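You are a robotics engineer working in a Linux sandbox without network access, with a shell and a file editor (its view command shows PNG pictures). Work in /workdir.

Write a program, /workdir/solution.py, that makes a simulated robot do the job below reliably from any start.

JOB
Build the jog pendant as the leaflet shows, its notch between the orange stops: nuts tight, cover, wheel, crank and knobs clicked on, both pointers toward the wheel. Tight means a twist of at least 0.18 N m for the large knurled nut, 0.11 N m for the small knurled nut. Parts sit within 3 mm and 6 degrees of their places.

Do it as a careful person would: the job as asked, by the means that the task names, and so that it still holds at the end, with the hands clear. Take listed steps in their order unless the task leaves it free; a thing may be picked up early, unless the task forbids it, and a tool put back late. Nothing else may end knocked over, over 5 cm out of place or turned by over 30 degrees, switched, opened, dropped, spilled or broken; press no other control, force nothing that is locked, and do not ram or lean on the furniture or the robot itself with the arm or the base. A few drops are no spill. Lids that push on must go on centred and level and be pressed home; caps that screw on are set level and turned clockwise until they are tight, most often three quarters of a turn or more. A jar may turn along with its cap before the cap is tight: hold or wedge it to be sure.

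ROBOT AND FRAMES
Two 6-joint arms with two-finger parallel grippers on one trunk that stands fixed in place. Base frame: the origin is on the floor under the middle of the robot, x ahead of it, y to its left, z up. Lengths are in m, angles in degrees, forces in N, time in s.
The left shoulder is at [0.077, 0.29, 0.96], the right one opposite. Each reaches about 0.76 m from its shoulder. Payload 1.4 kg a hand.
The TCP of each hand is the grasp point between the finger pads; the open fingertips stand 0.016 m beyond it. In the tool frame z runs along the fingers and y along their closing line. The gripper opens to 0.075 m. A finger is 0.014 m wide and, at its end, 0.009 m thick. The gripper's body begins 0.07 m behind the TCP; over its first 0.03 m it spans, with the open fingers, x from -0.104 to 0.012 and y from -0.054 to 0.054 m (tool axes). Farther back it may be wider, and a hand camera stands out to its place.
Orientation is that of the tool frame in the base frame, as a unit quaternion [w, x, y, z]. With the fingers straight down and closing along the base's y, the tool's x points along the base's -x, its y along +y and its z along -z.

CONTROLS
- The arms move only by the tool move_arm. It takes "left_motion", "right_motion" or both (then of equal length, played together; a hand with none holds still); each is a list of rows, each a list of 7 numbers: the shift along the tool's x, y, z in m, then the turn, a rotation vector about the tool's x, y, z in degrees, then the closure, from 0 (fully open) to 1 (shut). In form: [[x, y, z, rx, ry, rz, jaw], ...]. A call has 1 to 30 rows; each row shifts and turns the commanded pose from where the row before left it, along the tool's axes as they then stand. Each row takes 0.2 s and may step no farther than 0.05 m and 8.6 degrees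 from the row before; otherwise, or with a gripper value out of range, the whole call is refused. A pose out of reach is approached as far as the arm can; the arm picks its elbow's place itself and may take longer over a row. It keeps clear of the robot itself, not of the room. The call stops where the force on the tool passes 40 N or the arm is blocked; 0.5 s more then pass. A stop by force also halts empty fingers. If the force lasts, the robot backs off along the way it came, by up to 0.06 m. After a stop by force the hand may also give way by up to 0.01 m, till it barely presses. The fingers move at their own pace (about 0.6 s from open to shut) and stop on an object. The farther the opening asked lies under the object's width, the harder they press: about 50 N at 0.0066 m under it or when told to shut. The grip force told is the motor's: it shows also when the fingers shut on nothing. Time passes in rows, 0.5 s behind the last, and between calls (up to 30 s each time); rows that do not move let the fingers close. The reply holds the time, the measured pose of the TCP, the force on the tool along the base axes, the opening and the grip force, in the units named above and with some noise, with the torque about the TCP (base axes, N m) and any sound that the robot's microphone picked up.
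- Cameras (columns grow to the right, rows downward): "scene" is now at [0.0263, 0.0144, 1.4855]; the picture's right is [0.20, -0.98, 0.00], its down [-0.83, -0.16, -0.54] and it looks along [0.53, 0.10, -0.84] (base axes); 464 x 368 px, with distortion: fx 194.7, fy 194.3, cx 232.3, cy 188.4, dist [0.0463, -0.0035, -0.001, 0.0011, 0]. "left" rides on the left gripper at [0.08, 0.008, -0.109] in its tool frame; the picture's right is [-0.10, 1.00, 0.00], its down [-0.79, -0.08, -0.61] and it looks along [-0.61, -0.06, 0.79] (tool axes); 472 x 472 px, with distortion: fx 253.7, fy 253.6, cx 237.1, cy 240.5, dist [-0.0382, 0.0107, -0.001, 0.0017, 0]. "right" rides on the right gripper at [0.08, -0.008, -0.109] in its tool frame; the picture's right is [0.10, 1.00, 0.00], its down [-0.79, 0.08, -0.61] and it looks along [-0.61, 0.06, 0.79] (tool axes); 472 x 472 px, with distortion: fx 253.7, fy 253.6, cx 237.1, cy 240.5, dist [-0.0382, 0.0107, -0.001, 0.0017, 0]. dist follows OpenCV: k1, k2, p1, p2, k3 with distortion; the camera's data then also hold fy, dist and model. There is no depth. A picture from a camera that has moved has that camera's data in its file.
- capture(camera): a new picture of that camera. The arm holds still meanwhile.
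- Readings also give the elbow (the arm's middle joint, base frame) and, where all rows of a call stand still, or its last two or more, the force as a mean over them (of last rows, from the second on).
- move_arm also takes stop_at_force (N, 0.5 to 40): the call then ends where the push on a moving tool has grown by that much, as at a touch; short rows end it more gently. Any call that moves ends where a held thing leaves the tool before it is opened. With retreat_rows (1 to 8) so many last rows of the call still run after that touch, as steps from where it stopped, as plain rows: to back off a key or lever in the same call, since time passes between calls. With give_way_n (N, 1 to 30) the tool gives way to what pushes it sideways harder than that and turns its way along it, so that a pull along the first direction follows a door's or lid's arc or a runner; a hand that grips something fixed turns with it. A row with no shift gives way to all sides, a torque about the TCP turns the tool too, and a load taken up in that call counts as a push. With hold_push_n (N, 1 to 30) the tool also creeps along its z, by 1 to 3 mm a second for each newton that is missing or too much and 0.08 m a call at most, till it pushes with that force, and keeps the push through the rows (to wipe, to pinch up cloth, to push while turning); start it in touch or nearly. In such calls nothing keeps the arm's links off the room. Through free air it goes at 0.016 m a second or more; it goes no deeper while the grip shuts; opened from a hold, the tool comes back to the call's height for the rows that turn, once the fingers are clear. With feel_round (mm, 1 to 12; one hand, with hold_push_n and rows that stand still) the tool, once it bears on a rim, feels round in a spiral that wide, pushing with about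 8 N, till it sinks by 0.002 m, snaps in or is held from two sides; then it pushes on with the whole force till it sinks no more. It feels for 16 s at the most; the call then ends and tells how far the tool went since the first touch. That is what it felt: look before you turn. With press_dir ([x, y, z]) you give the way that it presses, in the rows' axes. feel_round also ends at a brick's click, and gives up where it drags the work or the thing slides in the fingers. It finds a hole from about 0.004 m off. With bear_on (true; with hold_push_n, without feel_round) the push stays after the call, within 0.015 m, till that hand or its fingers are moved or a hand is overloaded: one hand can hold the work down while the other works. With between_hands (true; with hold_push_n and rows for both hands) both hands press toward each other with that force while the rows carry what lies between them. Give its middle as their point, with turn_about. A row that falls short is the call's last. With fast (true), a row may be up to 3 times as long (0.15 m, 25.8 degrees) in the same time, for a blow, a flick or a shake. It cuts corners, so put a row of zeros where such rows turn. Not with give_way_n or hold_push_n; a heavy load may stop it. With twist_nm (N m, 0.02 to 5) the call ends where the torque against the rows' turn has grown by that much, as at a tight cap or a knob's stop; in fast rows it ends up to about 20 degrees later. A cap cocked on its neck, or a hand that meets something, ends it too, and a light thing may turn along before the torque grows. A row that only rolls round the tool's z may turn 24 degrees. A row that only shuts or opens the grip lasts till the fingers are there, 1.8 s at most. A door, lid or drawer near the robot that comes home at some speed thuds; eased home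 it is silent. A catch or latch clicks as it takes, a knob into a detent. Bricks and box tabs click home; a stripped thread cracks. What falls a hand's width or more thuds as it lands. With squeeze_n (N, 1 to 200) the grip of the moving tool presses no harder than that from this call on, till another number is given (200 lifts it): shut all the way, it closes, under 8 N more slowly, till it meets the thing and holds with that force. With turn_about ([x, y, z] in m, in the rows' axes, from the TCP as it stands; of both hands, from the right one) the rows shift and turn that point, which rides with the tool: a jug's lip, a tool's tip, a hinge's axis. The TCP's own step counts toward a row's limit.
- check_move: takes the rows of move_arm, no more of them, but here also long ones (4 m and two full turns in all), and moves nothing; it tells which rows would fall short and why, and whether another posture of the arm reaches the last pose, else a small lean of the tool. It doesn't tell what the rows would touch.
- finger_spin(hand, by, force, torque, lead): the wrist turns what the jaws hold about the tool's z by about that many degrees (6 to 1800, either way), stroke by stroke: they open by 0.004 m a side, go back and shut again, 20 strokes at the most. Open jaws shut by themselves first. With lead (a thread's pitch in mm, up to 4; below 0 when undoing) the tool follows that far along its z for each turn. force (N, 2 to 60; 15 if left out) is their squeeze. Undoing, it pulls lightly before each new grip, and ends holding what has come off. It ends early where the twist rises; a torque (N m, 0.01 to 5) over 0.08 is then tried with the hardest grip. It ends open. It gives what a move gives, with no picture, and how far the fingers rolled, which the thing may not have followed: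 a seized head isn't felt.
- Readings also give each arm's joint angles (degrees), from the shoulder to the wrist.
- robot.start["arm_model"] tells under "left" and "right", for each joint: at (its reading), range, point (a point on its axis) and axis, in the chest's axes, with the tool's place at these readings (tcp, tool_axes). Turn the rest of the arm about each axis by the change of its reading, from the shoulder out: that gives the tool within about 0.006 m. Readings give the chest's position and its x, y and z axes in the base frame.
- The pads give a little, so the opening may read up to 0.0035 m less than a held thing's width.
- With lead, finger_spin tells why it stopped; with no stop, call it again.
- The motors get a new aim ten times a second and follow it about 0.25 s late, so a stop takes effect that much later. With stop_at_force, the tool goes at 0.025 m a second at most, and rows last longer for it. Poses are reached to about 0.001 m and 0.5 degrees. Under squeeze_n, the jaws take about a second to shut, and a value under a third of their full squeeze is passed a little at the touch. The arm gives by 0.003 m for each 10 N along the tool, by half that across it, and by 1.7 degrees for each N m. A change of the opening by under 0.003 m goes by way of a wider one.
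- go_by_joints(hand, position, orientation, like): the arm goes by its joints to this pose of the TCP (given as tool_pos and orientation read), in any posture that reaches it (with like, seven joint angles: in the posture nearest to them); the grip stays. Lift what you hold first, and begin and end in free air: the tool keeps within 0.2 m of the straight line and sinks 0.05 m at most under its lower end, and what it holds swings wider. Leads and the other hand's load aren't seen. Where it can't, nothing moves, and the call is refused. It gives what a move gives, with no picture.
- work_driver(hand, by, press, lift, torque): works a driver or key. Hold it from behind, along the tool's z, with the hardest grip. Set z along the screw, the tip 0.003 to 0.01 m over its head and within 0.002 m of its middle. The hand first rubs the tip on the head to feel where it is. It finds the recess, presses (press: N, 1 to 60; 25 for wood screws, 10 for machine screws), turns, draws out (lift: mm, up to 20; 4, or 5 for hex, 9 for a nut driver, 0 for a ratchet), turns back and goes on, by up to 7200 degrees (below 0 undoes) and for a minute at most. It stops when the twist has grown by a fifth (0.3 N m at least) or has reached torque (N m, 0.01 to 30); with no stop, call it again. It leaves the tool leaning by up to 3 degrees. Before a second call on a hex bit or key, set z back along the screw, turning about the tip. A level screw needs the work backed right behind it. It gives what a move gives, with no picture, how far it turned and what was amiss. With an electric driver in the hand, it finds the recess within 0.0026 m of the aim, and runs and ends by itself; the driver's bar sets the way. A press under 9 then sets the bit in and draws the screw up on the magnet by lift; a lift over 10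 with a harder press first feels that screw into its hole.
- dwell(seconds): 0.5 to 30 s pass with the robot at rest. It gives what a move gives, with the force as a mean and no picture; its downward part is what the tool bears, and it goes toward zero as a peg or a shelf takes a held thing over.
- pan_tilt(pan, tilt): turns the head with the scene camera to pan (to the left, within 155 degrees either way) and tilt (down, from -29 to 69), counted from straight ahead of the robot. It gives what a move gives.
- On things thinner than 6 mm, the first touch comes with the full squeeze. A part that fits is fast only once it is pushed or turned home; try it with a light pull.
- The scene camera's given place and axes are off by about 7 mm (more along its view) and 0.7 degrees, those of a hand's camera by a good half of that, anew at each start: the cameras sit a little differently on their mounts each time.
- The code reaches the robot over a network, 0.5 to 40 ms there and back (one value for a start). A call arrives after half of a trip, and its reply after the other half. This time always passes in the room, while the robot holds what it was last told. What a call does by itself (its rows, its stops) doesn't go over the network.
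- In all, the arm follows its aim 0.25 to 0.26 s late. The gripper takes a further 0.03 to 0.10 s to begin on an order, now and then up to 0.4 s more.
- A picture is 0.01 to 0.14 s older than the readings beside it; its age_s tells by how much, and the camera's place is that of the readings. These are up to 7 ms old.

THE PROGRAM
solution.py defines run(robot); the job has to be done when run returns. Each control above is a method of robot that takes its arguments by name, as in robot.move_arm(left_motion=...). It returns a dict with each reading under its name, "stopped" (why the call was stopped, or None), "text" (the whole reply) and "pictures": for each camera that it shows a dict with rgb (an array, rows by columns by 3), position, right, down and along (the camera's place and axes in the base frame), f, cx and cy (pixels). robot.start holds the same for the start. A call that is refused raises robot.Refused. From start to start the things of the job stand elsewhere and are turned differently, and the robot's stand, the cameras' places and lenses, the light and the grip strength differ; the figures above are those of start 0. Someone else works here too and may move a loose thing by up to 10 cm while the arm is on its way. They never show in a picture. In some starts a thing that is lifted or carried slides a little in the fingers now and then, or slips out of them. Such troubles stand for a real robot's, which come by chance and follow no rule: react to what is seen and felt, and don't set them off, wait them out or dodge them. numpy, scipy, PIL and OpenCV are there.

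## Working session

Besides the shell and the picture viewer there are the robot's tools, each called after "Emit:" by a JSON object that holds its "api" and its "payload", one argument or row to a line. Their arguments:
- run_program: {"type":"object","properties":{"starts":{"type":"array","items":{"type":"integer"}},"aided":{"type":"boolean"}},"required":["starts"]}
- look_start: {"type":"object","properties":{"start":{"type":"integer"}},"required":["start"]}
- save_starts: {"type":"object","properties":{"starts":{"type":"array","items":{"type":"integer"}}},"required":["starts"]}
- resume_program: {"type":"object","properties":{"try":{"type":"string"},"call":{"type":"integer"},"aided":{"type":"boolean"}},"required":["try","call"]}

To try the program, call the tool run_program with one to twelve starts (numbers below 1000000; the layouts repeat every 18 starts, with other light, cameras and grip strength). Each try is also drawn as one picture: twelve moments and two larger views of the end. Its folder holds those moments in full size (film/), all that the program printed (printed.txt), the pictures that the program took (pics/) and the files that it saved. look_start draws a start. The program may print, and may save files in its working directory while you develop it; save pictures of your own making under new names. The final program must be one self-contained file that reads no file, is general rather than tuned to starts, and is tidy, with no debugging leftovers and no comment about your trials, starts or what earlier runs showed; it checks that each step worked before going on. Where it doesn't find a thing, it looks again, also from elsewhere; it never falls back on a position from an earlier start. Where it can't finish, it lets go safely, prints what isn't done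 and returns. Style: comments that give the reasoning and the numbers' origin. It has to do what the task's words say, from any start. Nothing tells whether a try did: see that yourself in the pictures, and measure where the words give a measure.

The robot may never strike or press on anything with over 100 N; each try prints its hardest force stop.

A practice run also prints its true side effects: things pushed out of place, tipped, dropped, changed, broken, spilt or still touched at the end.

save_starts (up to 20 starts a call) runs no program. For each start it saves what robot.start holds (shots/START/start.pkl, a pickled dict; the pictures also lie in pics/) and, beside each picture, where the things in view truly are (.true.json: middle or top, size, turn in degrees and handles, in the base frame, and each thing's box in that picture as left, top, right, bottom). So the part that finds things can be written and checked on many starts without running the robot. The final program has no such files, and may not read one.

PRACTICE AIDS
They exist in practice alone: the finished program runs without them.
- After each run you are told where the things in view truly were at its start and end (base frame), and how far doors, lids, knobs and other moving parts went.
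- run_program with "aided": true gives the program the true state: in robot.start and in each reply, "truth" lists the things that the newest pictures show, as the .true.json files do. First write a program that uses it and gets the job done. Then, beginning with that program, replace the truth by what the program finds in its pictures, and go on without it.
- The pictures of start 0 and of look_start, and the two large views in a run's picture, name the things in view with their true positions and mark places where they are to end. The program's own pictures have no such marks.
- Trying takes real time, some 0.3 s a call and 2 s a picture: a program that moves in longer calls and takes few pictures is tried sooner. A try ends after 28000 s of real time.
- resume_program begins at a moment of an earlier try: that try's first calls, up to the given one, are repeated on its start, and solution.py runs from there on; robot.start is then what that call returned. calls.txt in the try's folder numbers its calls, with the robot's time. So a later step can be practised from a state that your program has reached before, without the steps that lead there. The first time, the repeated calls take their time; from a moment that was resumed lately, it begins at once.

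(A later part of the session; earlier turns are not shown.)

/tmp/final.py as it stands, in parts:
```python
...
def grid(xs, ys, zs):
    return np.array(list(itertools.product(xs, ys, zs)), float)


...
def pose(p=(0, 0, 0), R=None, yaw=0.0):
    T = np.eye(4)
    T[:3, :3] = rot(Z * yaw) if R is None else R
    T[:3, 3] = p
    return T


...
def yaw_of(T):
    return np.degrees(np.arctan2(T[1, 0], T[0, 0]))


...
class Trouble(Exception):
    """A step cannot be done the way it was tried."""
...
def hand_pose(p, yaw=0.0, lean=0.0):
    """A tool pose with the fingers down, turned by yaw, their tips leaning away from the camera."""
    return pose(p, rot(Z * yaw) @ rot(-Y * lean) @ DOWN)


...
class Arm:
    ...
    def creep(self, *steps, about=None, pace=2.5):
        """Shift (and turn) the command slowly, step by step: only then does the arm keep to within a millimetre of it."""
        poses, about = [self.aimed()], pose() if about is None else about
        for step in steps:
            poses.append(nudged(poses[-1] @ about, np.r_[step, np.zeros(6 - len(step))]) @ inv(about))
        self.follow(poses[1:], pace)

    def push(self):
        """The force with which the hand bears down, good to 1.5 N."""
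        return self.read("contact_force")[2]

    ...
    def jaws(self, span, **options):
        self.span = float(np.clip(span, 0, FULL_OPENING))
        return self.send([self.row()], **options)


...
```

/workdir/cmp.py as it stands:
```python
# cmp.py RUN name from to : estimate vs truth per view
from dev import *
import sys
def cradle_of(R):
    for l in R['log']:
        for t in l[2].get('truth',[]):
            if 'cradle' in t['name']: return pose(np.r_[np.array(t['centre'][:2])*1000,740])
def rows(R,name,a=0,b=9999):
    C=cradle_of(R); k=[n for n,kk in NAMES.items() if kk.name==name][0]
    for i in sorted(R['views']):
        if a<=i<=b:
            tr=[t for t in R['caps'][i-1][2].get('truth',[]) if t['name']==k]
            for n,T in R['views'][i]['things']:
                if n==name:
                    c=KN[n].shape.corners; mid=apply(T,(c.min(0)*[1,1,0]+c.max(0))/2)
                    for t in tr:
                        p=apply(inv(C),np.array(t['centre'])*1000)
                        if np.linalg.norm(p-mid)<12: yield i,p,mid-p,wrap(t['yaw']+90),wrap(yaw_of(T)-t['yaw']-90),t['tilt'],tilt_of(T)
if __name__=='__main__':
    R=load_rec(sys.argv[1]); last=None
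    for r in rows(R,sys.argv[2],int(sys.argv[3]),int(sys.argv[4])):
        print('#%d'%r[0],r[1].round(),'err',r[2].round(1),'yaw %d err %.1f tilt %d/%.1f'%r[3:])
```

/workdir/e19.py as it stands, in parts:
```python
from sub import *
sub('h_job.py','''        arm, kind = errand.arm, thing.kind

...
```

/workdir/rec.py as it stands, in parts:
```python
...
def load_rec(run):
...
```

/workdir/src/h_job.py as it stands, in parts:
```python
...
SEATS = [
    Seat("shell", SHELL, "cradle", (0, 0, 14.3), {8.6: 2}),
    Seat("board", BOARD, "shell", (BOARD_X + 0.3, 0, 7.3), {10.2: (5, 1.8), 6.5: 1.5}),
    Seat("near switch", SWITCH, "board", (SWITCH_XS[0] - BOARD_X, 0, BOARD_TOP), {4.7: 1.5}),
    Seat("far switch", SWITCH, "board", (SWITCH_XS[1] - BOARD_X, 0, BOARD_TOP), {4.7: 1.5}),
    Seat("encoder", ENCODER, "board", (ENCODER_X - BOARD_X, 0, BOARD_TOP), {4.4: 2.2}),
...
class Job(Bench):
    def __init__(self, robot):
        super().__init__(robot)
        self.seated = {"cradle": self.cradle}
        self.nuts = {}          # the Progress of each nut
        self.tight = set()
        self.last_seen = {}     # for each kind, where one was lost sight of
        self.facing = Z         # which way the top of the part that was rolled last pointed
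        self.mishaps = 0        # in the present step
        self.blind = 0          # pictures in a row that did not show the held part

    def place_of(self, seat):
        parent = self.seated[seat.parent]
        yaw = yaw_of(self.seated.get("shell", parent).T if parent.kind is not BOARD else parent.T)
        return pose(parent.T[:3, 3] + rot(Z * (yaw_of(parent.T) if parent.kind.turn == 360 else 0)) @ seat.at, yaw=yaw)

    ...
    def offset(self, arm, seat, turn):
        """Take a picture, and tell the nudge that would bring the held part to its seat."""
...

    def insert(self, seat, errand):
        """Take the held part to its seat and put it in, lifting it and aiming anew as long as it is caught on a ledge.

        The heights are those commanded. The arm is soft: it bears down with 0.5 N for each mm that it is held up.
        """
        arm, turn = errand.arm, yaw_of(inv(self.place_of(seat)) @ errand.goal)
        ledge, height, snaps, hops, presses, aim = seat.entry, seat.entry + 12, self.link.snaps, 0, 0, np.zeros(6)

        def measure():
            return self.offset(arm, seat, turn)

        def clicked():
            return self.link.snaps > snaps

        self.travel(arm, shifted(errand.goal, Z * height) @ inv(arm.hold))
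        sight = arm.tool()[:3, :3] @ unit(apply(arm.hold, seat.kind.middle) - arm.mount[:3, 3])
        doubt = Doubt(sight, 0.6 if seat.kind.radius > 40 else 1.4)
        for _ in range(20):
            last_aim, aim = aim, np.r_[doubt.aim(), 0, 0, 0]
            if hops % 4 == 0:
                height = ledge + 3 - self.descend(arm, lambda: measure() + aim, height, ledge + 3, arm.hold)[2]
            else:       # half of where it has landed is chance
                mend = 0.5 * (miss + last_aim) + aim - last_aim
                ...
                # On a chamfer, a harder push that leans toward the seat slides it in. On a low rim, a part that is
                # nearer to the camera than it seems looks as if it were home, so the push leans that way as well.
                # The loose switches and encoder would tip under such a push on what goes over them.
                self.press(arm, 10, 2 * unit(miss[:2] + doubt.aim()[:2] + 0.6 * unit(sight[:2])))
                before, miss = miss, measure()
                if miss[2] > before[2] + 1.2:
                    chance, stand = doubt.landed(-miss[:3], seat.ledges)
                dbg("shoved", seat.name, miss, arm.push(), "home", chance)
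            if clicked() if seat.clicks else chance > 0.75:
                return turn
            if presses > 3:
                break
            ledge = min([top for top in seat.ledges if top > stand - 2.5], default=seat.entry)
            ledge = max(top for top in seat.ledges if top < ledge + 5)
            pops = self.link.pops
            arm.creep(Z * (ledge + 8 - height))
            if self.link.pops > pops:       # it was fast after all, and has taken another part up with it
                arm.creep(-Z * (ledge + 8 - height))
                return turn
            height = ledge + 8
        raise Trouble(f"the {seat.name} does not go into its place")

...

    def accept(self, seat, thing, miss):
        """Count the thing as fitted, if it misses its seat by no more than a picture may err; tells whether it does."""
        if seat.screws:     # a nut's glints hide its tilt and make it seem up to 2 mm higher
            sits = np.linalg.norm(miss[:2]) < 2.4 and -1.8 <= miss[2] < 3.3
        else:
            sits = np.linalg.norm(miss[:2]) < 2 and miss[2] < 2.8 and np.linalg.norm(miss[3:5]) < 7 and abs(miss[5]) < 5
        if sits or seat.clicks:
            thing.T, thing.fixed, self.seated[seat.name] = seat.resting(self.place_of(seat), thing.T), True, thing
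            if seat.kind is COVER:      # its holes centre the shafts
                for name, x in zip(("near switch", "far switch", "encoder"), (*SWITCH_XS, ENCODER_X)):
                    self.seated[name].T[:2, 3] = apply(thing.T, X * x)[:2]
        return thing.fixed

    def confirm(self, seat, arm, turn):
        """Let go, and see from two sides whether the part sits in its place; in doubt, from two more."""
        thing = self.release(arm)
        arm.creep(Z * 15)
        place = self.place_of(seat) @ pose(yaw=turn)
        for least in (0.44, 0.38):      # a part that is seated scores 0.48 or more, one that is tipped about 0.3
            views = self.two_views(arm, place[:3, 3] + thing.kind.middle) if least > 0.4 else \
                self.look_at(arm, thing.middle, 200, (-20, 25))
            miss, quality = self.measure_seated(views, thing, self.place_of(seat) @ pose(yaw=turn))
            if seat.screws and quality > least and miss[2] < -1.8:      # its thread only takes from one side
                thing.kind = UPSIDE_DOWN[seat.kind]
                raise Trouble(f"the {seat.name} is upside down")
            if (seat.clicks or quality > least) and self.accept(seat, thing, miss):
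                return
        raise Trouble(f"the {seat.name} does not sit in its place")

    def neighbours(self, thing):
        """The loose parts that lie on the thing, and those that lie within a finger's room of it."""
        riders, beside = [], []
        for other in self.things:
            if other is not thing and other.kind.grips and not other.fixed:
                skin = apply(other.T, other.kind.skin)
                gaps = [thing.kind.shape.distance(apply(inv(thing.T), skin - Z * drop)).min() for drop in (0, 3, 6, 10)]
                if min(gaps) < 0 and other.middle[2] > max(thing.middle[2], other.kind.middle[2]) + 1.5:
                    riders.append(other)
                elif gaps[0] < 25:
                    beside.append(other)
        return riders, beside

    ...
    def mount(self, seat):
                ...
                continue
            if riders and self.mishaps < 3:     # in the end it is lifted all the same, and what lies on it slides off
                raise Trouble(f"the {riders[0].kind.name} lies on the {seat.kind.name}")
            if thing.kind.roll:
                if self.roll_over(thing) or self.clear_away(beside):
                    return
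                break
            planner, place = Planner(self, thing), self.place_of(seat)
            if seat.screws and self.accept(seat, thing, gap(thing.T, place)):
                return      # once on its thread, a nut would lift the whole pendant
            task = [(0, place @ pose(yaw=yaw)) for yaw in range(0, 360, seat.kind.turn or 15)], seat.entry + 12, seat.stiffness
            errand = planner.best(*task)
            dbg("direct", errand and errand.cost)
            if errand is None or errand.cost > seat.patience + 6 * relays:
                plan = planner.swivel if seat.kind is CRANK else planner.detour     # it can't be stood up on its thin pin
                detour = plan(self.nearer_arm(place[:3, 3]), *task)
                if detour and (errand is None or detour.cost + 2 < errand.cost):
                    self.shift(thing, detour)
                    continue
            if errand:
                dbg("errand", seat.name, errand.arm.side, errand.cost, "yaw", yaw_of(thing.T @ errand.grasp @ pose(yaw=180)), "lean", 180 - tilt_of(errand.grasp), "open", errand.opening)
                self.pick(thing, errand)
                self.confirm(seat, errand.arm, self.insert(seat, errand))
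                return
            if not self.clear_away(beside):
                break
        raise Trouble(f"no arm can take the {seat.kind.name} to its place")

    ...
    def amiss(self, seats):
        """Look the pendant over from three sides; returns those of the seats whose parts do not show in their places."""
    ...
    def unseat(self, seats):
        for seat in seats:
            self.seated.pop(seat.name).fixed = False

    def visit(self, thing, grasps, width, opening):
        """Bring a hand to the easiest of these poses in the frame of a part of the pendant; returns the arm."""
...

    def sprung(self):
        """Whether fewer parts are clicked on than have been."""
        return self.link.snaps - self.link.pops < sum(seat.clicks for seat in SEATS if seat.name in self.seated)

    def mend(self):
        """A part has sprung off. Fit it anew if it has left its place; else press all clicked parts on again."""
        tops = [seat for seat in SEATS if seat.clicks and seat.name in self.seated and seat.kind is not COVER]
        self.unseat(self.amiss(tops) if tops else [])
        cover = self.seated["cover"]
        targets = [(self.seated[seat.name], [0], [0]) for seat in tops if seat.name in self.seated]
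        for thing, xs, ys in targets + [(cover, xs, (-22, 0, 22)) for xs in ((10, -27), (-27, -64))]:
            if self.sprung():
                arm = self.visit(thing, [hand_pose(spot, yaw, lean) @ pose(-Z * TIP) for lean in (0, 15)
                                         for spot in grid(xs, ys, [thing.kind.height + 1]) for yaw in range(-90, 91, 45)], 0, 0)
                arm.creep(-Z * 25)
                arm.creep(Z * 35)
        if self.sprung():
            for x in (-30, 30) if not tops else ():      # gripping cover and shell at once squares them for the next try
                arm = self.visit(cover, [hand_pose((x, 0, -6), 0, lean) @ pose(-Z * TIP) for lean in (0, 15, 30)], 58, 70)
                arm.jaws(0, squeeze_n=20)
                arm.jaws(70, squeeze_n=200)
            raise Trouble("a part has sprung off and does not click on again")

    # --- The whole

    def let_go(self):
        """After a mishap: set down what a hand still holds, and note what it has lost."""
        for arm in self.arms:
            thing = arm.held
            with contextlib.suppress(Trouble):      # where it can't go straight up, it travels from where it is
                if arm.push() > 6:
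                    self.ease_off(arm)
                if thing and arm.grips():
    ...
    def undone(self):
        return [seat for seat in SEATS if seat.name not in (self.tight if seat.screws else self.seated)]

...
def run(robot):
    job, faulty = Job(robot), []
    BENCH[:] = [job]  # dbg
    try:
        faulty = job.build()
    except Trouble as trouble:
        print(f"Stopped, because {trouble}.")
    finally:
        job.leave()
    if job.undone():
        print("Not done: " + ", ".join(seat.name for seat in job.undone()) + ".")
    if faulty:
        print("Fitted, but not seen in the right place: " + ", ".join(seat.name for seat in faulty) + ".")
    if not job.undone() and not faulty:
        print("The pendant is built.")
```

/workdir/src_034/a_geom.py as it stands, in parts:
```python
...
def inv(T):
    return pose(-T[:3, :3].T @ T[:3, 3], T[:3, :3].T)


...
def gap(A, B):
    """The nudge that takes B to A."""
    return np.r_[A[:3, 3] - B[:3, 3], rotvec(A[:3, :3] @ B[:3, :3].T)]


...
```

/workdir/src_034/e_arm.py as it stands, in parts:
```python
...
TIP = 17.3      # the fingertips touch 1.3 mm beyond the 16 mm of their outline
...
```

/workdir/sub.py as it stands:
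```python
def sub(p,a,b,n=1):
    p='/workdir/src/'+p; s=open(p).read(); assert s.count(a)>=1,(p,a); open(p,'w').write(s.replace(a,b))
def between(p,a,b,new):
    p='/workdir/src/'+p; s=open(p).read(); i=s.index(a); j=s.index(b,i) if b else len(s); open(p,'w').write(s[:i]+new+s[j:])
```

```bash
cd /workdir && cat > q50.py <<'E'
from cmp import *
R=load_rec(sys.argv[1])
for i in range(int(sys.argv[2]),int(sys.argv[3])):
    n,k,r=R['log'][i]
    print(i,n,{a:b for a,b in r.items() if a in('heard','stopped','time_s')}, repr(r.get('text',''))[:150] if n=='capture' else [l for l in r.get('text','').split('\n') if 'hear' in l or 'snap' in l or 'click' in l])
    for t in r.get('truth',[]):
        if 'wheel' in t['name'] or 'large' in t['name']: print('      ',{a:b for a,b in t.items() if a in('name','centre','tilt','yaw')})
E
python3 q50.py 036_start40 1104 1118; sed -n 1,72p src/z_dev.py; ls runs/036_start40; sed -n 1108,1116p runs/036_start40/calls.txt | cut -c1-250
```

```text
1104 capture {'stopped': None} 'taken'
       {'name': 'hand wheel', 'centre': [0.495, 0.028, 0.823], 'yaw': -92.0, 'tilt': 0}
1105 move_arm {'stopped': None, 'time_s': 1835.8} []
       {'name': 'hand wheel', 'centre': [0.497, 0.029, 0.818], 'yaw': -92.0, 'tilt': 0}
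1106 capture {'stopped': None} 'taken'
       {'name': 'hand wheel', 'centre': [0.497, 0.029, 0.818], 'yaw': -92.0, 'tilt': 0}
1107 move_arm {'stopped': None, 'time_s': 1838.2} []
       {'name': 'hand wheel', 'centre': [0.496, 0.029, 0.811], 'yaw': -92.0, 'tilt': 1}
1108 move_arm {'stopped': None, 'time_s': 1839.6} []
       {'name': 'hand wheel', 'centre': [0.497, 0.029, 0.808], 'yaw': -92.0, 'tilt': 0}
1109 capture {'stopped': None} 'taken'
       {'name': 'hand wheel', 'centre': [0.497, 0.029, 0.808], 'yaw': -92.0, 'tilt': 0}
1110 move_arm {'stopped': None, 'time_s': 1841.1} []
       {'name': 'hand wheel', 'centre': [0.497, 0.029, 0.807], 'yaw': -92.0, 'tilt': 0}
1111 capture {'stopped': None} 'taken'
       {'name': 'hand wheel', 'centre': [0.497, 0.029, 0.807], 'yaw': -92.0, 'tilt': 0}
1112 move_arm {'stopped': None, 'time_s': 1842.5} []
       {'name': 'hand wheel', 'centre': [0.496, 0.029, 0.807], 'yaw': -92.0, 'tilt': 0}
1113 move_arm {'stopped': None, 'time_s': 1843.5} []
       {'name': 'hand wheel', 'centre': [0.496, 0.029, 0.807], 'yaw': -91.0, 'tilt': 0}
1114 move_arm {'stopped': None, 'time_s': 1844.4} []
       {'name': 'hand wheel', 'centre': [0.496, 0.029, 0.806], 'yaw': -91.0, 'tilt': 0}
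1115 move_arm {'stopped': None, 'time_s': 1845.4} []
       {'name': 'hand wheel', 'centre': [0.496, 0.029, 0.806], 'yaw': -91.0, 'tilt': 0}
1116 move_arm {'stopped': None, 'time_s': 1846.3} []
       {'name': 'hand wheel', 'centre': [0.496, 0.029, 0.806], 'yaw': -91.0, 'tilt': 0}
1117 move_arm {'stopped': None, 'time_s': 1847.3} []
       {'name': 'hand wheel', 'centre': [0.496, 0.029, 0.806], 'yaw': -91.0, 'tilt': 0}


# ======================= DEV ONLY =======================
import pickle as _pickle, time as _time, traceback as _tb
class _Rec:
    def __init__(s,robot):
        s._r=robot; s.start=robot.start; s.Refused=robot.Refused; s.log=[('start',{},s._strip(robot.start))]; s.n=0; s.npic=0; s.truth={}
    def _strip(s,r):
        r=dict(r)
        if 'pictures' in r: r['pictures']={c:{k:v for k,v in p.items() if k!='rgb'} for c,p in r['pictures'].items()}
        return r
    def __getattr__(s,name):
        def f(**k):
            if s.t>CAP: raise RuntimeError('time cap')
            r=getattr(s._r,name)(**k); s.log.append((name,k,s._strip(r))); s.n+=1
            if name=='capture': s.npic+=1; r['pictures'][k['camera']]['index']=s.npic
            if 'time_s' in r: s.t=r['time_s']
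            extra=[l for l in r.get('text','').split('\n') if not l.startswith(('time_s','left_','right_','chest','head','left joints','right joints','stops so far')) and l.strip()]
            if extra and name!='capture': dbg('  >>',name,*extra,quiet=True)
            return r
        return f
    t=0
REC=None; MARKS=[]; LINES=[]; VIEWS={}
_view_init=View.__init__
def _vi(s,picture,cam,gripper):
    _view_init(s,picture,cam,gripper); s.index=picture.get('index')
View.__init__=_vi
def _fmt(a):
    if isinstance(a,(float,np.floating)): return '%.2f'%a
    if isinstance(a,np.ndarray): return '['+' '.join('%.1f'%x for x in a.ravel())+']'
    return str(a)
def dbg(*a,quiet=False,view=None,show=(),fit=None,**k):
    line=' '.join(_fmt(x) for x in a)+''.join(f' {n}={_fmt(x)}' for n,x in k.items())
    if fit is not None: line+=' q=%.2f n=%d'%(fit.quality,fit.count)
    if view is not None:
        line+=f' #{view.index}'
        VIEWS[view.index]=dict(cam=view.cam,gripper=[T for _,T in view.gripper],things=[(t.kind.name,t.T.copy()) for t in BENCH[0].things] if BENCH else [])
    if REC is not None: line='%4d %4.0fs '%(REC.n+N0,REC.t)+line
    LINES.append(line)
    if not quiet and LOUD: print(line)
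CAP=3500; BENCH=[]; N0=0; LOUD=False
def _kind(name): return [k for p in LOOSE_KINDS+[CRADLE] for k in [p]+p.falls+list(UPSIDE_DOWN.values()) if k.name==name][0]
def _state(b):
    ix=lambda t:None if t is None else b.things.index(t)
    return dict(n=REC.n+N0,things=[{**t.__dict__,'kind':t.kind.name} for t in b.things],
        arms=[{**{k:v for k,v in a.__dict__.items() if k!='link'},'held':ix(a.held)} for a in b.arms],
        bench={k:v for k,v in b.__dict__.items() if k not in('link','arms','things','cradle','seated','last_goal','shunned','nuts','last_seen')},seated={k:ix(t) for k,t in getattr(b,'seated',{}).items()},clicks=b.link.snaps-b.link.pops,state={k:v for k,v in b.link.state.items() if k not in('pictures','truth')})
CHECK={}
def checkpoint(b,name):
    CHECK[name]=_pickle.loads(_pickle.dumps(_state(b))); dbg('CHECKPOINT',name)
def restore(cls,robot,st):
    global N0
    N0=st['n']; b=cls.__new__(cls); b.link=Link(robot); b.link.state={**st['state'],**b.link.state}; b.__dict__.update(st['bench']); b.things=[]; b.last_goal=None; b.shunned=[]; b.last_seen={}; b.link.snaps=st.get('clicks',0); b.__dict__.setdefault('nuts',{}); b.__dict__.setdefault('facing',Z); b.__dict__.setdefault('tight',set())
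    for d in st['things']:
        t=Thing(_kind(d['kind']),d['T']); t.__dict__.update({**d,'kind':t.kind}); b.things.append(t)
    b.cradle=b.things[0]; b.arms=[]; b.seated={k:b.things[i] for k,i in st['seated'].items()}
    for d in st['arms']:
        a=Arm.__new__(Arm); a.__dict__.update(d); a.link=b.link; a.held=None if d['held'] is None else b.things[d['held']]; b.arms.append(a)
    BENCH[:]=[b]; return b
def dev_run(robot,main):
    global REC
    REC=_Rec(robot); np.set_printoptions(precision=2,suppress=True,linewidth=200); t0=_time.time(); c0=_time.process_time()
    try: main(REC)
    except Exception: LINES.append(_tb.format_exc()); print(_tb.format_exc().strip().split("\n")[-1][:200])
    _pickle.dump(dict(n0=N0,log=REC.log,marks=MARKS,views=VIEWS,check=CHECK),open('rec.pkl','wb')); open('log.txt','w').write('\n'.join(LINES)+'\n')
    print('real %.0f cpu %.0f'%(_time.time()-t0,_time.process_time()-c0))
def tr(b,*names):
    o=[]; T=b.link.state.get('truth',[]); c=[t for t in T if 'cradle' in t['name']]
    if c: tr.c=np.array(c[0]['centre'])*(1000,1000,0)+(0,0,740)
    for t in T:
        if any(n in t['name'] for n in names) and t['centre'][2]>.765 and hasattr(tr,'c'): o+=[t['name'][-5:],(np.array(t['centre'])*1000-tr.c).round(),wrap(t['yaw']+90),t['tilt']]
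    return ' '.join(_fmt(x) for x in o).replace('.00','').replace('.0 ',' ').replace('.0]',']')
calls.txt
film
film.png
log.txt
pics
printed.txt
rec.pkl
solution.py
1108 1839.6 s move_arm
1109 1839.6 s capture
1110 1841.1 s move_arm
1111 1841.2 s capture
1112 1842.5 s move_arm
1113 1843.5 s move_arm
1114 1844.4 s move_arm
1115 1845.4 s move_arm
1116 1846.3 s move_arm
```

```bash
cd /workdir && for r in runs/03[0-6]_*; do echo -n "$(basename $r): "; grep -E "heard|DONE (cover|wheel|near knob|far knob|crank)" $r/log.txt | sed -E 's/^ *([0-9]+) +[0-9]+s +(>> [a-z_]+ heard: )?/\1 /' | cut -c1-24 | tr '\n' ';'; echo; done
```

```text
030_start22: 522 snap;530 DONE cover 1 0 cover;1068 pop;1088 snap;1129 pop;1147 snap;1178 pop;1202 snap;1232 pop;1252 snap;1345 snap;1353 DONE wheel 6 4 cove;1435 snap;1445 DONE near knob 7 4 ;1512 snap;1523 DONE far knob 8 4 c;1621 snap, pop;1630 DONE crank 9 5 cove;1704 snap;
030_start23: 682 snap;690 DONE cover 1 0 cover;927 pop stopped in row 5;949 snap;1223 pop;1240 snap;1415 pop;1431 snap;1490 pop;1512 snap;1546 pop;1568 snap;1651 snap;1659 DONE wheel 7 5 cove;1734 snap;1742 DONE near knob 8 5 ;1813 snap;1821 DONE far knob 9 5 c;1860 snap;1869 DONE crank 10 5 cov;
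030_start24: 540 snap;548 DONE cover 1 0 cover;1138 pop;1155 snap;1222 pop;1247 snap;1272 pop;1299 snap;1373 snap;1384 DONE wheel 5 3 cove;1423 snap;1431 DONE near knob 6 3 ;1511 snap;1521 DONE far knob 7 3 c;1558 snap;1567 DONE crank 8 3 cove;
030_start31: 483 snap;491 DONE cover 1 0 cover;1060 pop;1089 snap;1119 pop;1136 snap;1199 pop;1221 snap;1266 snap;1274 DONE wheel 5 3 cove;1348 snap;1358 DONE near knob 6 3 ;1451 snap;1460 DONE far knob 7 3 c;1503 snap;1511 DONE crank 8 3 cove;
030_start32: 578 snap;586 DONE cover 1 0 cover;1117 pop;1145 snap;1258 pop;1274 snap;1304 pop;1326 snap;1377 pop;1405 snap;1477 snap;1488 DONE wheel 6 4 cove;1612 snap;1620 DONE near knob 7 4 ;1689 snap;1697 DONE far knob 8 4 c;1732 snap;1740 DONE crank 9 4 cove;
030_start35: 509 snap;517 DONE cover 1 0 cover;1206 pop stopped in row ;1219 snap;1292 snap;1301 DONE wheel 3 1 cove;1384 snap;1392 DONE near knob 4 1 ;1485 snap;1496 DONE far knob 5 1 c;1535 snap;1545 DONE crank 6 1 cove;
032_start30: 
032_start31: 
033_start0: 501 snap;510 DONE cover 1 0 cover;755 pop stopped in row 9;767 snap;1232 snap;1241 DONE wheel 3 1 cove;1317 snap;1326 DONE near knob 4 1 ;1403 snap;1413 DONE far knob 5 1 c;1473 snap;1482 DONE crank 6 1 cove;
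033_start10: 602 snap;610 DONE cover 1 0 cover;840 pop stopped in row 1;856 snap;1340 snap;1348 DONE wheel 3 1 cove;1411 snap;1421 DONE near knob 4 1 ;1504 snap;1512 DONE far knob 5 1 c;1567 pop;1568 snap;1569 pop;1578 DONE crank 6 3 cove;1591 snap, pop;1621 snap;1632 snap;
033_start11: 
033_start16: 498 snap;506 DONE cover 1 0 cover;1225 snap;1234 DONE wheel 2 0 cove;1321 snap;1333 DONE near knob 3 0 ;1409 snap;1417 DONE far knob 4 0 c;1460 snap;1470 DONE crank 5 0 cove;
033_start2: 570 snap;578 DONE cover 1 0 cover;827 pop stopped in row 1;844 snap;1411 snap;1419 DONE wheel 3 1 cove;1466 snap;1474 DONE near knob 4 1 ;1555 snap;1565 DONE far knob 5 1 c;1608 snap;1616 DONE crank 6 1 cove;
033_start9: 561 snap;570 DONE cover 1 0 cover;761 pop stopped in row 2;784 snap;1245 snap;1253 DONE wheel 3 1 cove;1333 snap;1341 DONE near knob 4 1 ;1422 snap;1433 DONE far knob 5 1 c;1464 snap;1474 DONE crank 6 1 cove;
034_start1: 604 snap;612 DONE cover 1 0 cover;851 pop;874 snap;909 pop;929 snap;1273 pop;1292 snap;1392 snap;1401 DONE wheel 5 3 cove;1478 snap;1488 DONE near knob 6 3 ;1524 snap;1532 DONE far knob 7 3 c;1564 snap;1574 DONE crank 8 3 cove;
034_start11: 611 snap;619 DONE cover 1 0 cover;860 pop;876 snap;1095 pop;1109 snap;1429 snap;1437 DONE wheel 4 2 cove;1470 snap;1478 DONE near knob 5 2 ;1559 snap;1569 DONE far knob 6 2 c;1616 snap;1624 DONE crank 7 2 cove;
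034_start12: 431 snap;439 DONE cover 1 0 cover;1184 snap;1195 DONE wheel 2 0 cove;1237 snap;1245 DONE near knob 3 0 ;1342 snap;1350 DONE far knob 4 0 c;1384 snap;1392 DONE crank 5 0 cove;
034_start3: 449 snap;458 DONE cover 1 0 cover;785 pop;797 snap;1379 snap;1389 DONE wheel 3 1 cove;1458 snap;1468 DONE near knob 4 1 ;1537 snap;1548 DONE far knob 5 1 c;1593 snap;1601 DONE crank 6 1 cove;
034_start7: 479 snap;487 DONE cover 1 0 cover;713 pop;723 snap;748 pop;750 snap;768 pop;783 snap;999 pop;1014 snap;1159 pop;1173 snap;1250 pop;1262 snap;1652 snap;1660 DONE wheel 8 6 cove;1737 snap;1745 DONE near knob 9 6 ;1811 snap;1821 DONE far knob 10 6 ;1854 snap;1862 DONE crank 11 6 cov;
034_start8: 628 snap;637 DONE cover 1 0 cover;
035_start18: 511 snap;521 DONE cover 1 0 cover;1275 snap;1283 DONE wheel 2 0 cove;1351 snap;1362 DONE near knob 3 0 ;1478 snap;1486 DONE far knob 4 0 c;1524 snap;1534 DONE crank 5 0 cove;
035_start19: 518 snap;527 DONE cover 1 0 cover;1005 pop stopped in row ;1017 snap;1218 pop;1231 snap;1427 snap;1435 DONE wheel 4 2 cove;1516 snap;1526 DONE near knob 5 2 ;1579 snap;1587 DONE far knob 6 2 c;1729 snap;1741 DONE crank 7 2 cove;
035_start20: 556 snap;564 DONE cover 1 0 cover;1224 snap;1232 DONE wheel 2 0 cove;1265 snap;1273 DONE near knob 3 0 ;1345 snap;1353 DONE far knob 4 0 c;1395 snap;1403 DONE crank 5 0 cove;
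035_start21: 474 snap;482 DONE cover 1 0 cover;1265 snap;1273 DONE wheel 2 0 cove;1347 snap;1356 DONE near knob 3 0 ;1419 snap;1427 DONE far knob 4 0 c;1463 snap;1471 DONE crank 5 0 cove;
035_start25: 452 snap;460 DONE cover 1 0 cover;1099 snap;1107 DONE wheel 2 0 cove;1180 snap;1188 DONE near knob 3 0 ;1258 snap;1267 DONE far knob 4 0 c;1309 snap;1319 DONE crank 5 0 cove;
035_start26: 697 snap;706 DONE cover 1 0 cover;1519 snap;1528 DONE wheel 2 0 cove;1561 snap;1573 DONE near knob 3 0 ;1613 snap;1623 DONE far knob 4 0 c;1661 snap;1670 DONE crank 5 0 cove;
036_start36: 542 snap;551 DONE cover 1 0 cover;1200 pop;1212 snap;1293 snap;1303 DONE wheel 3 1 cove;1386 snap;1395 DONE near knob 4 1 ;1464 snap;1475 DONE far knob 5 1 c;1512 snap;1520 DONE crank 6 1 cove;
036_start37: 509 snap;517 DONE cover 1 0 cover;1169 pop;1190 snap;1280 snap;1288 DONE wheel 3 1 cove;1360 snap;1368 DONE near knob 4 1 ;1407 snap;1415 DONE far knob 5 1 c;1455 snap;1464 DONE crank 6 1 cove;
036_start38: 498 snap;506 DONE cover 1 0 cover;931 pop;934 snap;1147 snap;1155 DONE wheel 3 1 cove;1186 snap;1196 DONE near knob 4 1 ;1282 snap;1292 DONE far knob 5 1 c;1328 snap;1336 DONE crank 6 1 cove;
036_start39: 613 snap;622 DONE cover 1 0 cover;1354 snap;1362 DONE wheel 2 0 cove;1444 snap;1453 DONE near knob 3 0 ;1523 snap;1534 DONE far knob 4 0 c;1573 snap;1582 DONE crank 5 0 cove;
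036_start40: 507 snap;516 DONE cover 1 0 cover;1134 pop;
036_start41: 462 snap;470 DONE cover 1 0 cover;1151 snap;1159 DONE wheel 2 0 cove;1238 snap;1248 DONE near knob 3 0 ;1320 snap;1330 DONE far knob 4 0 c;1373 snap;1383 DONE crank 5 0 cove;
```

```bash
cd /workdir && cat > q51.py <<'E'
import re,sys,glob
from cmp import *
import collections
cnt=collections.Counter()
for r in sorted(glob.glob('runs/03[0-6]_*')):
    run=r.split('/')[1]
    try: R=load_rec(run)
    except Exception as e: print(run,e); continue
    for i,(n,k,rep) in enumerate(R['log']):
        if rep.get('heard'):
            prev=R['log'][i-1][0]
            cnt[(n,prev,str(rep['heard']))]+=1
print(cnt)
E
python3 q51.py; for r in runs/03[0-6]_*; do echo "== $(basename $r)"; grep -E "landed (cover|wheel|near knob|far knob|crank)|pressed|heard|DONE" $r/log.txt | awk '/landed (cover|wheel|near knob|far knob|crank)/{l=$0; s=0} /heard/{s=1} /pressed/{ if (l!="" && s==0) print l " || " $0; } /DONE/{l=""}' | cut -c1-150; done
```

```text
Counter({('move_arm', 'move_arm', 'snap'): 95, ('move_arm', 'capture', 'snap'): 85, ('move_arm', 'move_arm', 'pop'): 26, ('move_arm', 'capture', 'pop'): 18, ('move_arm', 'capture', 'snap, pop'): 1, ('move_arm', 'move_arm', 'snap, pop'): 1})
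== 030_start22
== 030_start23
== 030_start24
== 030_start31
== 030_start32
== 030_start35
== 032_start30
== 032_start31
== 033_start0
== 033_start10
== 033_start11
== 033_start16
== 033_start2
== 033_start9
== 034_start1
== 034_start11
== 034_start12
== 034_start3
== 034_start7
== 034_start8
== 035_start18
== 035_start19
== 035_start20
== 035_start21
== 035_start25
== 035_start26
== 036_start36
== 036_start37
== 036_start38
== 036_start39
== 036_start40
1111 1841s landed wheel 1 [-0.3 -0.0 -1.1 -0.0 0.2 0.1] 3.00 aim [0.0 -0.0] home 0.96 stand 0.56 || 1122 1852s pressed 11 15.70
1149 1889s landed wheel 3 [-1.3 -0.4 -1.5 -0.7 -0.3 0.6] 1.20 aim [0.3 0.2] home 0.97 stand 0.66 || 1160 1900s pressed 11 14.90
1168 1912s landed wheel 4 [-1.4 -0.5 -1.8 -0.2 -0.4 0.7] 2.60 aim [0.5 0.3] home 0.96 stand 0.83 || 1179 1923s pressed 11 14.70
== 036_start41
```

```bash
cd /workdir && for r in runs/03[0-6]_*; do grep -E "landed (cover|wheel|near knob|far knob|crank)|DONE (cover|wheel|near knob|far knob|crank)" $r/log.txt | awk -v r=$(basename $r) '/landed/{ if (l!="") print "FAIL", r, l; l=$0 } /DONE/{ if (l!="") print "LAST", r, l; l=""}'; done > v/land.txt; grep LAST v/land.txt | awk '{print $(NF-2), $NF, $2, $6, $7}' | sort -n | head -14; echo; grep -c LAST v/land.txt; grep FAIL v/land.txt | awk '{print $(NF-2), $NF, $2, $6, $7}' | sort -rn | head -14;  grep -c FAIL v/land.txt; echo; for r in runs/03[5-6]_*; do grep -E "seated (cover|hand wheel|pointer knob|knob|crank|.*knob|.*crank)" $r/log.txt | head -5 | cut -c12-80; done | awk '{print}' | sort -k2,3 | head -70
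```

```text
0.00 13.13 034_start1 cover 4
0.47 0.92 035_start19 crank 18
0.52 1.69 036_start41 crank 1
0.53 -0.45 034_start11 crank 1
0.59 -0.17 033_start10 crank 1
0.62 -1.28 030_start24 crank 1
0.67 2.07 035_start26 cover 2
0.73 -0.43 030_start35 crank 1
0.80 0.47 033_start16 crank 2
0.80 1.33 033_start0 crank 2
0.82 -0.78 033_start2 crank 1
0.85 0.68 035_start18 crank 1
0.86 -0.49 035_start19 wheel 1
0.86 0.21 030_start32 crank 1

137
0.97 0.66 036_start40 wheel 3
0.97 0.52 036_start40 wheel 2
0.96 0.56 036_start40 wheel 1
0.03 7.30 030_start23 near knob
0.03 7.08 035_start18 far knob
0.03 6.30 035_start20 crank 1
0.01 8.08 030_start23 near knob
0.01 6.69 036_start38 crank 1
0.00 9.50 033_start9 far knob
0.00 9.34 033_start16 near knob
0.00 9.22 036_start36 far knob
0.00 9.05 033_start0 wheel 1
0.00 8.99 030_start35 near knob
0.00 8.95 035_start26 wheel 1
65

seated crank 0.49 [-0.5 -0.3 0.6 0.2 -0.1 0.0] [45.6 -15.0 66.5] [Tru
seated crank 0.50 [-0.2 -0.0 -0.1 -0.1 1.7 -0.0] [45.5 -15.7 65.8] [T
seated crank 0.52 [-0.1 0.4 0.5 1.2 0.4 0.0] [46.6 -14.8 66.4] [True,
seated crank 0.52 [-0.2 -0.1 0.1 -0.5 2.1 -0.0] [46.0 -15.1 66.0] [Tr
seated crank 0.52 [0.1 -0.1 0.3 0.5 0.2 -0.0] [46.5 -15.1 66.2] [True
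seated crank 0.52 [0.1 0.0 0.2 1.1 0.9 0.0] [46.2 -14.3 66.1] [True, 
seated crank 0.53 [0.2 1.2 0.2 -1.1 -0.2 -0.0] [46.2 -15.5 66.1] [Fal
seated crank 0.54 [-0.0 -0.4 0.4 0.0 0.2 -0.0] [45.8 -15.9 66.3] [Tru
seated crank 0.54 [-0.2 -0.0 0.8 -0.6 0.5 -0.0] [45.6 -14.9 66.8] [Tr
seated crank 0.54 [0.0 -0.3 0.6 -0.9 -0.3 -0.0] [46.0 -16.6 66.5] [Tr
seated crank 0.58 [-0.4 -0.7 1.5 -0.0 0.6 0.0] [45.9 -15.6 67.4] [Tru
seated hand wheel 0.25 [0.0 0.3 0.9 -3.2 -0.4 -2.4] [44.7 -0.3 61.1] 
seated hand wheel 0.50 [-0.3 -0.5 0.1 -0.9 0.6 0.8] [45.8 -0.3 60.3] 
seated hand wheel 0.50 [2.4 -2.0 -0.9 -1.4 1.2 -1.5] [46.6 -1.7 59.3]
seated hand wheel 0.52 [-0.3 0.5 0.1 -2.2 0.3 -1.6] [46.4 0.1 60.3] [
seated hand wheel 0.52 [0.1 0.1 0.3 0.0 0.1 3.4] [46.5 0.1 60.5] [Tru
seated hand wheel 0.54 [-0.1 -0.3 0.4 -0.6 0.6 -0.1] [45.9 -0.8 60.7]
seated hand wheel 0.54 [-0.2 -0.4 0.1 1.0 0.4 1.4] [46.2 -1.0 60.3] [
seated hand wheel 0.54 [-0.4 0.6 0.2 -0.2 -0.1 -0.7] [46.0 0.0 60.4] 
seated hand wheel 0.54 [0.1 -0.1 0.1 -0.3 0.1 -0.5] [46.3 -0.6 60.4] 
seated hand wheel 0.54 [0.2 -0.3 -0.0 -0.2 0.4 -1.2] [46.5 -0.9 60.2]
seated hand wheel 0.55 [-0.7 0.2 0.7 -0.5 -0.1 -0.3] [45.8 0.3 60.9] 
seated hand wheel 0.55 [0.2 -0.2 0.1 -0.8 -0.1 2.3] [46.5 0.6 60.3] [
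seated hand wheel 0.57 [-0.0 -0.2 0.2 -0.4 0.6 0.1] [46.3 -1.5 60.4] 
seated hand wheel 0.58 [0.1 -0.1 0.1 -0.2 0.7 0.3] [46.2 -0.9 60.3] [
seated hand wheel 0.58 [0.2 -0.3 0.2 0.1 -0.2 -0.8] [46.1 -0.1 60.5] 
seated hand wheel 0.59 [-0.5 0.6 0.6 0.2 -0.5 -1.0] [45.6 0.1 60.8] [
seated hand wheel 0.60 [-0.2 0.9 0.6 0.1 0.3 0.4] [46.1 0.8 60.8] [Tr
seated hand wheel 0.60 [-0.5 0.4 0.2 0.2 0.2 2.5] [45.9 -0.7 60.4] [T
seated hand wheel 0.60 [0.0 -0.3 0.2 0.7 0.3 0.3] [46.2 -1.7 60.4] [T
seated hand wheel 0.62 [-0.6 0.8 0.2 0.7 0.3 0.0] [46.2 -0.7 60.5] [T
seated hand wheel 0.62 [0.2 -0.3 -0.0 -0.1 0.5 -0.3] [46.1 -0.5 60.2]
seated hand wheel 0.64 [-0.7 0.1 0.6 -0.3 0.6 -0.9] [45.5 -0.1 60.8] 
seated knob 0.20 [-0.0 -0.8 1.0 0.4 1.1 -1.4] [-44.8 -0.5 55.4] [True
seated knob 0.38 [-0.4 -0.7 0.1 -1.0 0.4 0.6] [-10.9 -0.4 54.5] [True
seated knob 0.43 [-1.2 -0.8 4.0 -3.0 1.2 -1.2] [-46.6 -1.1 58.3] [Tru
seated knob 0.46 [-0.5 -0.5 -0.1 -1.6 1.9 -0.1] [-10.2 -0.4 54.3] [Tr
seated knob 0.47 [-2.0 -0.6 2.5 -0.4 1.9 -0.3] [-13.4 -0.2 56.9] [Fal
seated knob 0.48 [-0.6 0.5 0.2 1.2 2.4 0.4] [-11.1 0.3 54.6] [True, T
seated knob 0.48 [-0.7 0.3 0.2 1.4 2.6 0.1] [-44.4 1.5 54.7] [True, T
seated knob 0.48 [0.4 0.5 -0.4 2.8 -0.6 0.6] [-43.4 1.1 54.0] [True, 
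seated knob 0.49 [-0.1 0.0 0.5 0.2 0.4 0.4] [-44.0 0.0 54.9] [True, T
seated knob 0.49 [0.7 0.3 0.6 1.1 -0.4 -0.4] [-10.2 0.6 55.0] [True, 
seated knob 0.51 [-0.7 0.5 0.2 1.7 2.1 -1.4] [-11.1 0.9 54.7] [True, 
seated knob 0.51 [0.7 0.9 0.1 2.0 -1.4 -0.2] [-43.2 0.8 54.5] [True, 
seated knob 0.53 [0.3 -0.3 -0.5 1.5 0.2 -0.2] [-44.1 0.6 53.9] [True,
seated knob 0.53 [1.1 1.1 -0.1 3.2 -2.7 0.4] [-43.5 0.5 54.3] [True, 
seated knob 0.55 [0.1 0.5 0.4 2.3 0.2 -0.4] [-43.9 1.7 54.8] [True, T
seated knob 0.62 [-0.2 -0.6 -0.7 -0.5 1.2 -0.1] [-44.2 -0.2 53.7] [Tr
seated knob 0.62 [-1.3 0.5 0.3 1.6 3.8 0.4] [-10.9 0.3 54.7] [True, T
seated knob 0.62 [0.0 0.1 -0.3 0.6 -0.3 0.8] [-9.9 0.2 54.1] [True, T
seated knob 0.63 [-1.1 -1.3 -0.7 -2.2 5.1 -2.3] [-45.1 -1.3 53.7] [Tr
seated knob 0.63 [-1.2 0.6 0.3 2.3 3.1 -1.3] [-10.9 1.0 54.7] [True, 
seated knob 0.63 [0.5 0.9 -0.4 2.4 -0.5 -0.4] [-9.5 0.9 54.1] [True, 
seated knob 0.65 [0.1 0.4 -0.3 1.5 0.2 0.0] [-9.8 0.6 54.1] [True, Tr
```

```bash
cd /workdir && cp -r src src_036 && cat > e20.py <<'E'
from sub import *
f='h_job.py'
sub(f,'''        self.blind = 0          # pictures in a row that did not show the held part
''','''        self.blind = 0          # pictures in a row that did not show the held part
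        self.mendings = 0       # rounds of pressing in a row that brought no click
        self.unheard = 0        # clicks that are taken for done without having been heard
''')
sub(f,'''    def insert(self, seat, errand):
        """Take the held part to its seat and put it in, lifting it and aiming anew as long as it is caught on a ledge.

        The heights are those commanded. The arm is soft: it bears down with 0.5 N for each mm that it is held up.
        """
        arm, turn = errand.arm, yaw_of(inv(self.place_of(seat)) @ errand.goal)
        ledge, height, snaps, hops, presses, aim = seat.entry, seat.entry + 12, self.link.snaps, 0, 0, np.zeros(6)

        def measure():
            return self.offset(arm, seat, turn)

        def clicked():
            return self.link.snaps > snaps

''','''    def insert(self, seat, errand, turn, clicked):
        """Take the held part to its seat and put it in, lifting it and aiming anew as long as it is caught on a ledge.

        The heights are those commanded. The arm is soft: it bears down with 0.5 N for each mm that it is held up.
        """
        arm, ledge, height, hops, presses, aim = errand.arm, seat.entry, seat.entry + 12, 0, 0, np.zeros(6)

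        def measure():
            return self.offset(arm, seat, turn)

''')
sub(f,'''            if clicked() if seat.clicks else chance > 0.75:
                return turn
''','''            # A click can go unheard, and a part that is fast would lift the pendant. So one that seems home after the
            # full push is left there; mend() then sees to it.
            if clicked() or chance > 0.3 and inside if seat.clicks else chance > 0.75:
                return
''')
sub(f,'''            if self.link.pops > pops:       # it was fast after all, and has taken another part up with it
                arm.creep(-Z * (ledge + 8 - height))
                return turn
''','''            if self.link.pops > pops or presses and arm.push() < -3.5:      # it is fast after all
                arm.creep(-Z * (ledge + 8 - height))
                return
''')
sub(f,'''    def accept(self, seat, thing, miss):
''','''    def accept(self, seat, thing, miss, anyhow=False):
''')
sub(f,'''        if sits or seat.clicks:
''','''        if sits or anyhow:
''')
sub(f,'''        """Let go, and see from two sides whether the part sits in its place; in doubt, from two more."""
''','''        """Let go, and see from two sides whether the part sits in its place; in doubt, from two more.

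        A part that clicks is judged by its sound instead; see sprung().
        """
''')
sub(f,'''self.accept(seat, thing, miss):
                return
''','''self.accept(seat, thing, miss, seat.clicks):
                return
''')
sub(f,'''    def neighbours(self, thing):
''','''    def fit(self, seat, errand):
        """Put the held part in and leave it there."""
        turn, snaps = yaw_of(inv(self.place_of(seat)) @ errand.goal), self.link.snaps

        def clicked():
            return seat.clicks and self.link.snaps > snaps

        try:
            self.insert(seat, errand, turn, clicked)
        except Trouble:
            if not clicked():       # once it is fast, it must not be carried off again
                raise
        self.confirm(seat, errand.arm, turn)

    def neighbours(self, thing):
''')
sub(f,'''            if seat.screws and self.accept(seat, thing, gap(thing.T, place)):
                return      # once on its thread, a nut would lift the whole pendant
''','''            if (seat.screws or seat.clicks) and self.accept(seat, thing, gap(thing.T, place) * seat.told):
                return      # once on its thread or catch, it would lift the whole pendant
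''')
sub(f,'''gap(thing.T, place) * seat.told):''','''gap(thing.T, place)):''')
sub(f,'''                self.confirm(seat, errand.arm, self.insert(seat, errand))
''','''                self.fit(seat, errand)
''')
between(f,'''    def sprung(self):''','''    # --- The whole
''','''    def sprung(self):
        """Whether fewer parts have been heard to click on, and not to spring off again, than ought to be fast."""
        return self.link.snaps + self.unheard - self.link.pops < sum(seat.clicks for seat in SEATS if seat.name in self.seated)

    def mend(self):
        """A part is not known to be fast. Fit it anew if it has left its place; else press all clicked parts on again."""
        parts = [seat for seat in SEATS if seat.clicks and seat.name in self.seated]
        cover, tops = self.seated["cover"], parts[1:]
        free = tops if "ring" in self.seated else parts     # under the ring, the cover cannot be taken off
        self.unseat(self.amiss(free) if free else [])
        targets = [(self.seated[seat.name], [0], [0]) for seat in tops if seat.name in self.seated]
        for thing, xs, ys in targets + [(cover, xs, (-22, 0, 22)) for xs in ((10, -27), (-27, -64))]:
            if self.sprung():
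                arm = self.visit(thing, [hand_pose(spot, yaw, lean) @ pose(-Z * TIP) for lean in (0, 15)
                                         for spot in grid(xs, ys, [thing.kind.height + 1]) for yaw in range(-90, 91, 45)], 0, 0)
                arm.creep(-Z * 25)
                arm.creep(Z * 35)
        self.mendings = self.mendings + 1 if self.sprung() else 0
        if self.mendings >= 2 and not self.amiss(parts):    # all are in place, and none gives way to a push
            self.mendings, self.unheard = 0, self.unheard + 1
        elif self.mendings:
            for x in (-30, 30) if not tops else ():      # gripping cover and shell at once squares them for the next try
                arm = self.visit(cover, [hand_pose((x, 0, -6), 0, lean) @ pose(-Z * TIP) for lean in (0, 15, 30)], 58, 70)
                arm.jaws(0, squeeze_n=20)
                arm.jaws(70, squeeze_n=200)
            raise Trouble("a part was pressed home without a click")

''')
sub(f,'''    if not job.undone() and not faulty:
''','''    if job.unheard:
        print("A part was pressed home and is seen in its place, but its click was not heard.")
    if not job.undone() and not faulty:
''')
E
python3 e20.py && cat sub.py && sed -n '/def accept/,/def neighbours/p' src/h_job.py && cat smoke.py | head -60; cat smoke2.py | head -80; cat tidy.py
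```

```text
def sub(p,a,b,n=1):
    p='/workdir/src/'+p; s=open(p).read(); assert s.count(a)>=1,(p,a); open(p,'w').write(s.replace(a,b))
def between(p,a,b,new):
    p='/workdir/src/'+p; s=open(p).read(); i=s.index(a); j=s.index(b,i) if b else len(s); open(p,'w').write(s[:i]+new+s[j:])
    def accept(self, seat, thing, miss, anyhow=False):
        """Count the thing as fitted, if it misses its seat by no more than a picture may err; tells whether it does."""
        if seat.screws:     # a nut's glints hide its tilt and make it seem up to 2 mm higher
            sits = np.linalg.norm(miss[:2]) < 2.4 and -1.8 <= miss[2] < 3.3
        else:
            sits = np.linalg.norm(miss[:2]) < 2 and miss[2] < 2.8 and np.linalg.norm(miss[3:5]) < 7 and abs(miss[5]) < 5
        if sits or anyhow:
            thing.T, thing.fixed, self.seated[seat.name] = seat.resting(self.place_of(seat), thing.T), True, thing
            if seat.kind is COVER:      # its holes centre the shafts
                for name, x in zip(("near switch", "far switch", "encoder"), (*SWITCH_XS, ENCODER_X)):
                    self.seated[name].T[:2, 3] = apply(thing.T, X * x)[:2]
        return thing.fixed

    def confirm(self, seat, arm, turn):
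        """Let go, and see from two sides whether the part sits in its place; in doubt, from two more.

        A part that clicks is judged by its sound instead; see sprung().
        """
        thing = self.release(arm)
        arm.creep(Z * 15)
        place = self.place_of(seat) @ pose(yaw=turn)
        for least in (0.44, 0.38):      # a part that is seated scores 0.48 or more, one that is tipped about 0.3
            views = self.two_views(arm, place[:3, 3] + thing.kind.middle) if least > 0.4 else \
                self.look_at(arm, thing.middle, 200, (-20, 25))
            miss, quality = self.measure_seated(views, thing, self.place_of(seat) @ pose(yaw=turn))
            if seat.screws and quality > least and miss[2] < -1.8:      # its thread only takes from one side
                thing.kind = UPSIDE_DOWN[seat.kind]
                raise Trouble(f"the {seat.name} is upside down")
            if (seat.clicks or quality > least) and self.accept(seat, thing, miss, seat.clicks):
                return
        raise Trouble(f"the {seat.name} does not sit in its place")

    def fit(self, seat, errand):
        """Put the held part in and leave it there."""
        turn, snaps = yaw_of(inv(self.place_of(seat)) @ errand.goal), self.link.snaps

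        def clicked():
            return seat.clicks and self.link.snaps > snaps

        try:
            self.insert(seat, errand, turn, clicked)
        except Trouble:
            if not clicked():       # once it is fast, it must not be carried off again
                raise
        self.confirm(seat, errand.arm, turn)

    def neighbours(self, thing):
# kinematic smoke test: no pictures
from q8 import *
np.set_printoptions(precision=1,suppress=True,linewidth=200)
def stub(j,pop_at=None):
    n=[0]
    def call(name,**k):
        n[0]+=1; r=dict(stopped=None,text='')
        for a in j.arms:
            if f'{a.side}_motion' in k:
                q=np.zeros(7); q[a.JOINTS]=a.command; j.link.state[f'{a.side}_joint angles']=list(q)
                j.link.state[f'{a.side}_opening']=(a.span or 24)/1000
                for row in k[f'{a.side}_motion']:
                    lim=3 if k.get('fast') else 1
                    assert np.linalg.norm(row[:3])<=0.05*lim and np.linalg.norm(row[3:6])<=8.6*lim,row
                if 'twist_nm' in k and j.nuts['large nut'].turned>1060: r['stopped']='torque'; a.command=a.command*0.1+0.9*a.before
                a.before=a.command; j.link.state[f'{a.side}_wrist_torque']=[0,0,0.4]
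                q[a.JOINTS]=a.command; j.link.state[f'{a.side}_joint angles']=list(q)
        return r
    j.link.call=call; j.look=lambda a:True; j.two_views=lambda *a:[1]; j.measure_seated=lambda *a:(np.zeros(6),0.5)
    return n
if __name__=='__main__':
    j,R=load('029_start4','large nut on'); n=stub(j)
    import dev
    g=Job.tighten.__globals__; g['tr']=lambda *a:''; tr=lambda *a:''
    j.tighten(SEATS[10]); print(n,j.tight,j.nuts['large nut'].__dict__); raise SystemExit
    j.link.pops+=1
    try: j.mend()
    except Trouble as e: print(e,n)
from q8 import *
np.set_printoptions(precision=1,suppress=True,linewidth=200)
j,R=load('035_start19','cover on'); t=j.seated.pop('cover'); t.fixed=False
print(j.accept(SEATS[6],t,gap(t.T,j.place_of(SEATS[6]))),{k:v.T[:3,3] for k,v in j.seated.items()})
for i in (200,205,210,215,220,225,230,236):
    v=getview(R,i); v.anchored=True; j.follow_assembly(v); print(j.seated['shell'].T[:3,3],end=' ')
# src -> tidy single file (argument: output path)
import ast,glob,sys,re
text=open('src/0_head.py').read()+''.join(open(f).read() for f in sorted(glob.glob('src/[a-y]*_*.py')))
lines=text.split('\n'); drop=set()
for n in ast.walk(ast.parse(text)):
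    if isinstance(n,ast.Expr) and isinstance(n.value,ast.Call) and getattr(n.value.func,'id','') in('dbg','checkpoint'):
        drop|=set(range(n.lineno-1,n.end_lineno))
out='\n'.join(l for i,l in enumerate(lines) if i not in drop and not l.endswith('# dbg'))
compile(out,'x','exec'); assert not re.search(r'\b(dbg|checkpoint|BENCH|tr)\b',out)
open(sys.argv[1],'w').write(out); print(len(out.split('\n')),'lines; longest',max(map(len,out.split('\n'))))
```

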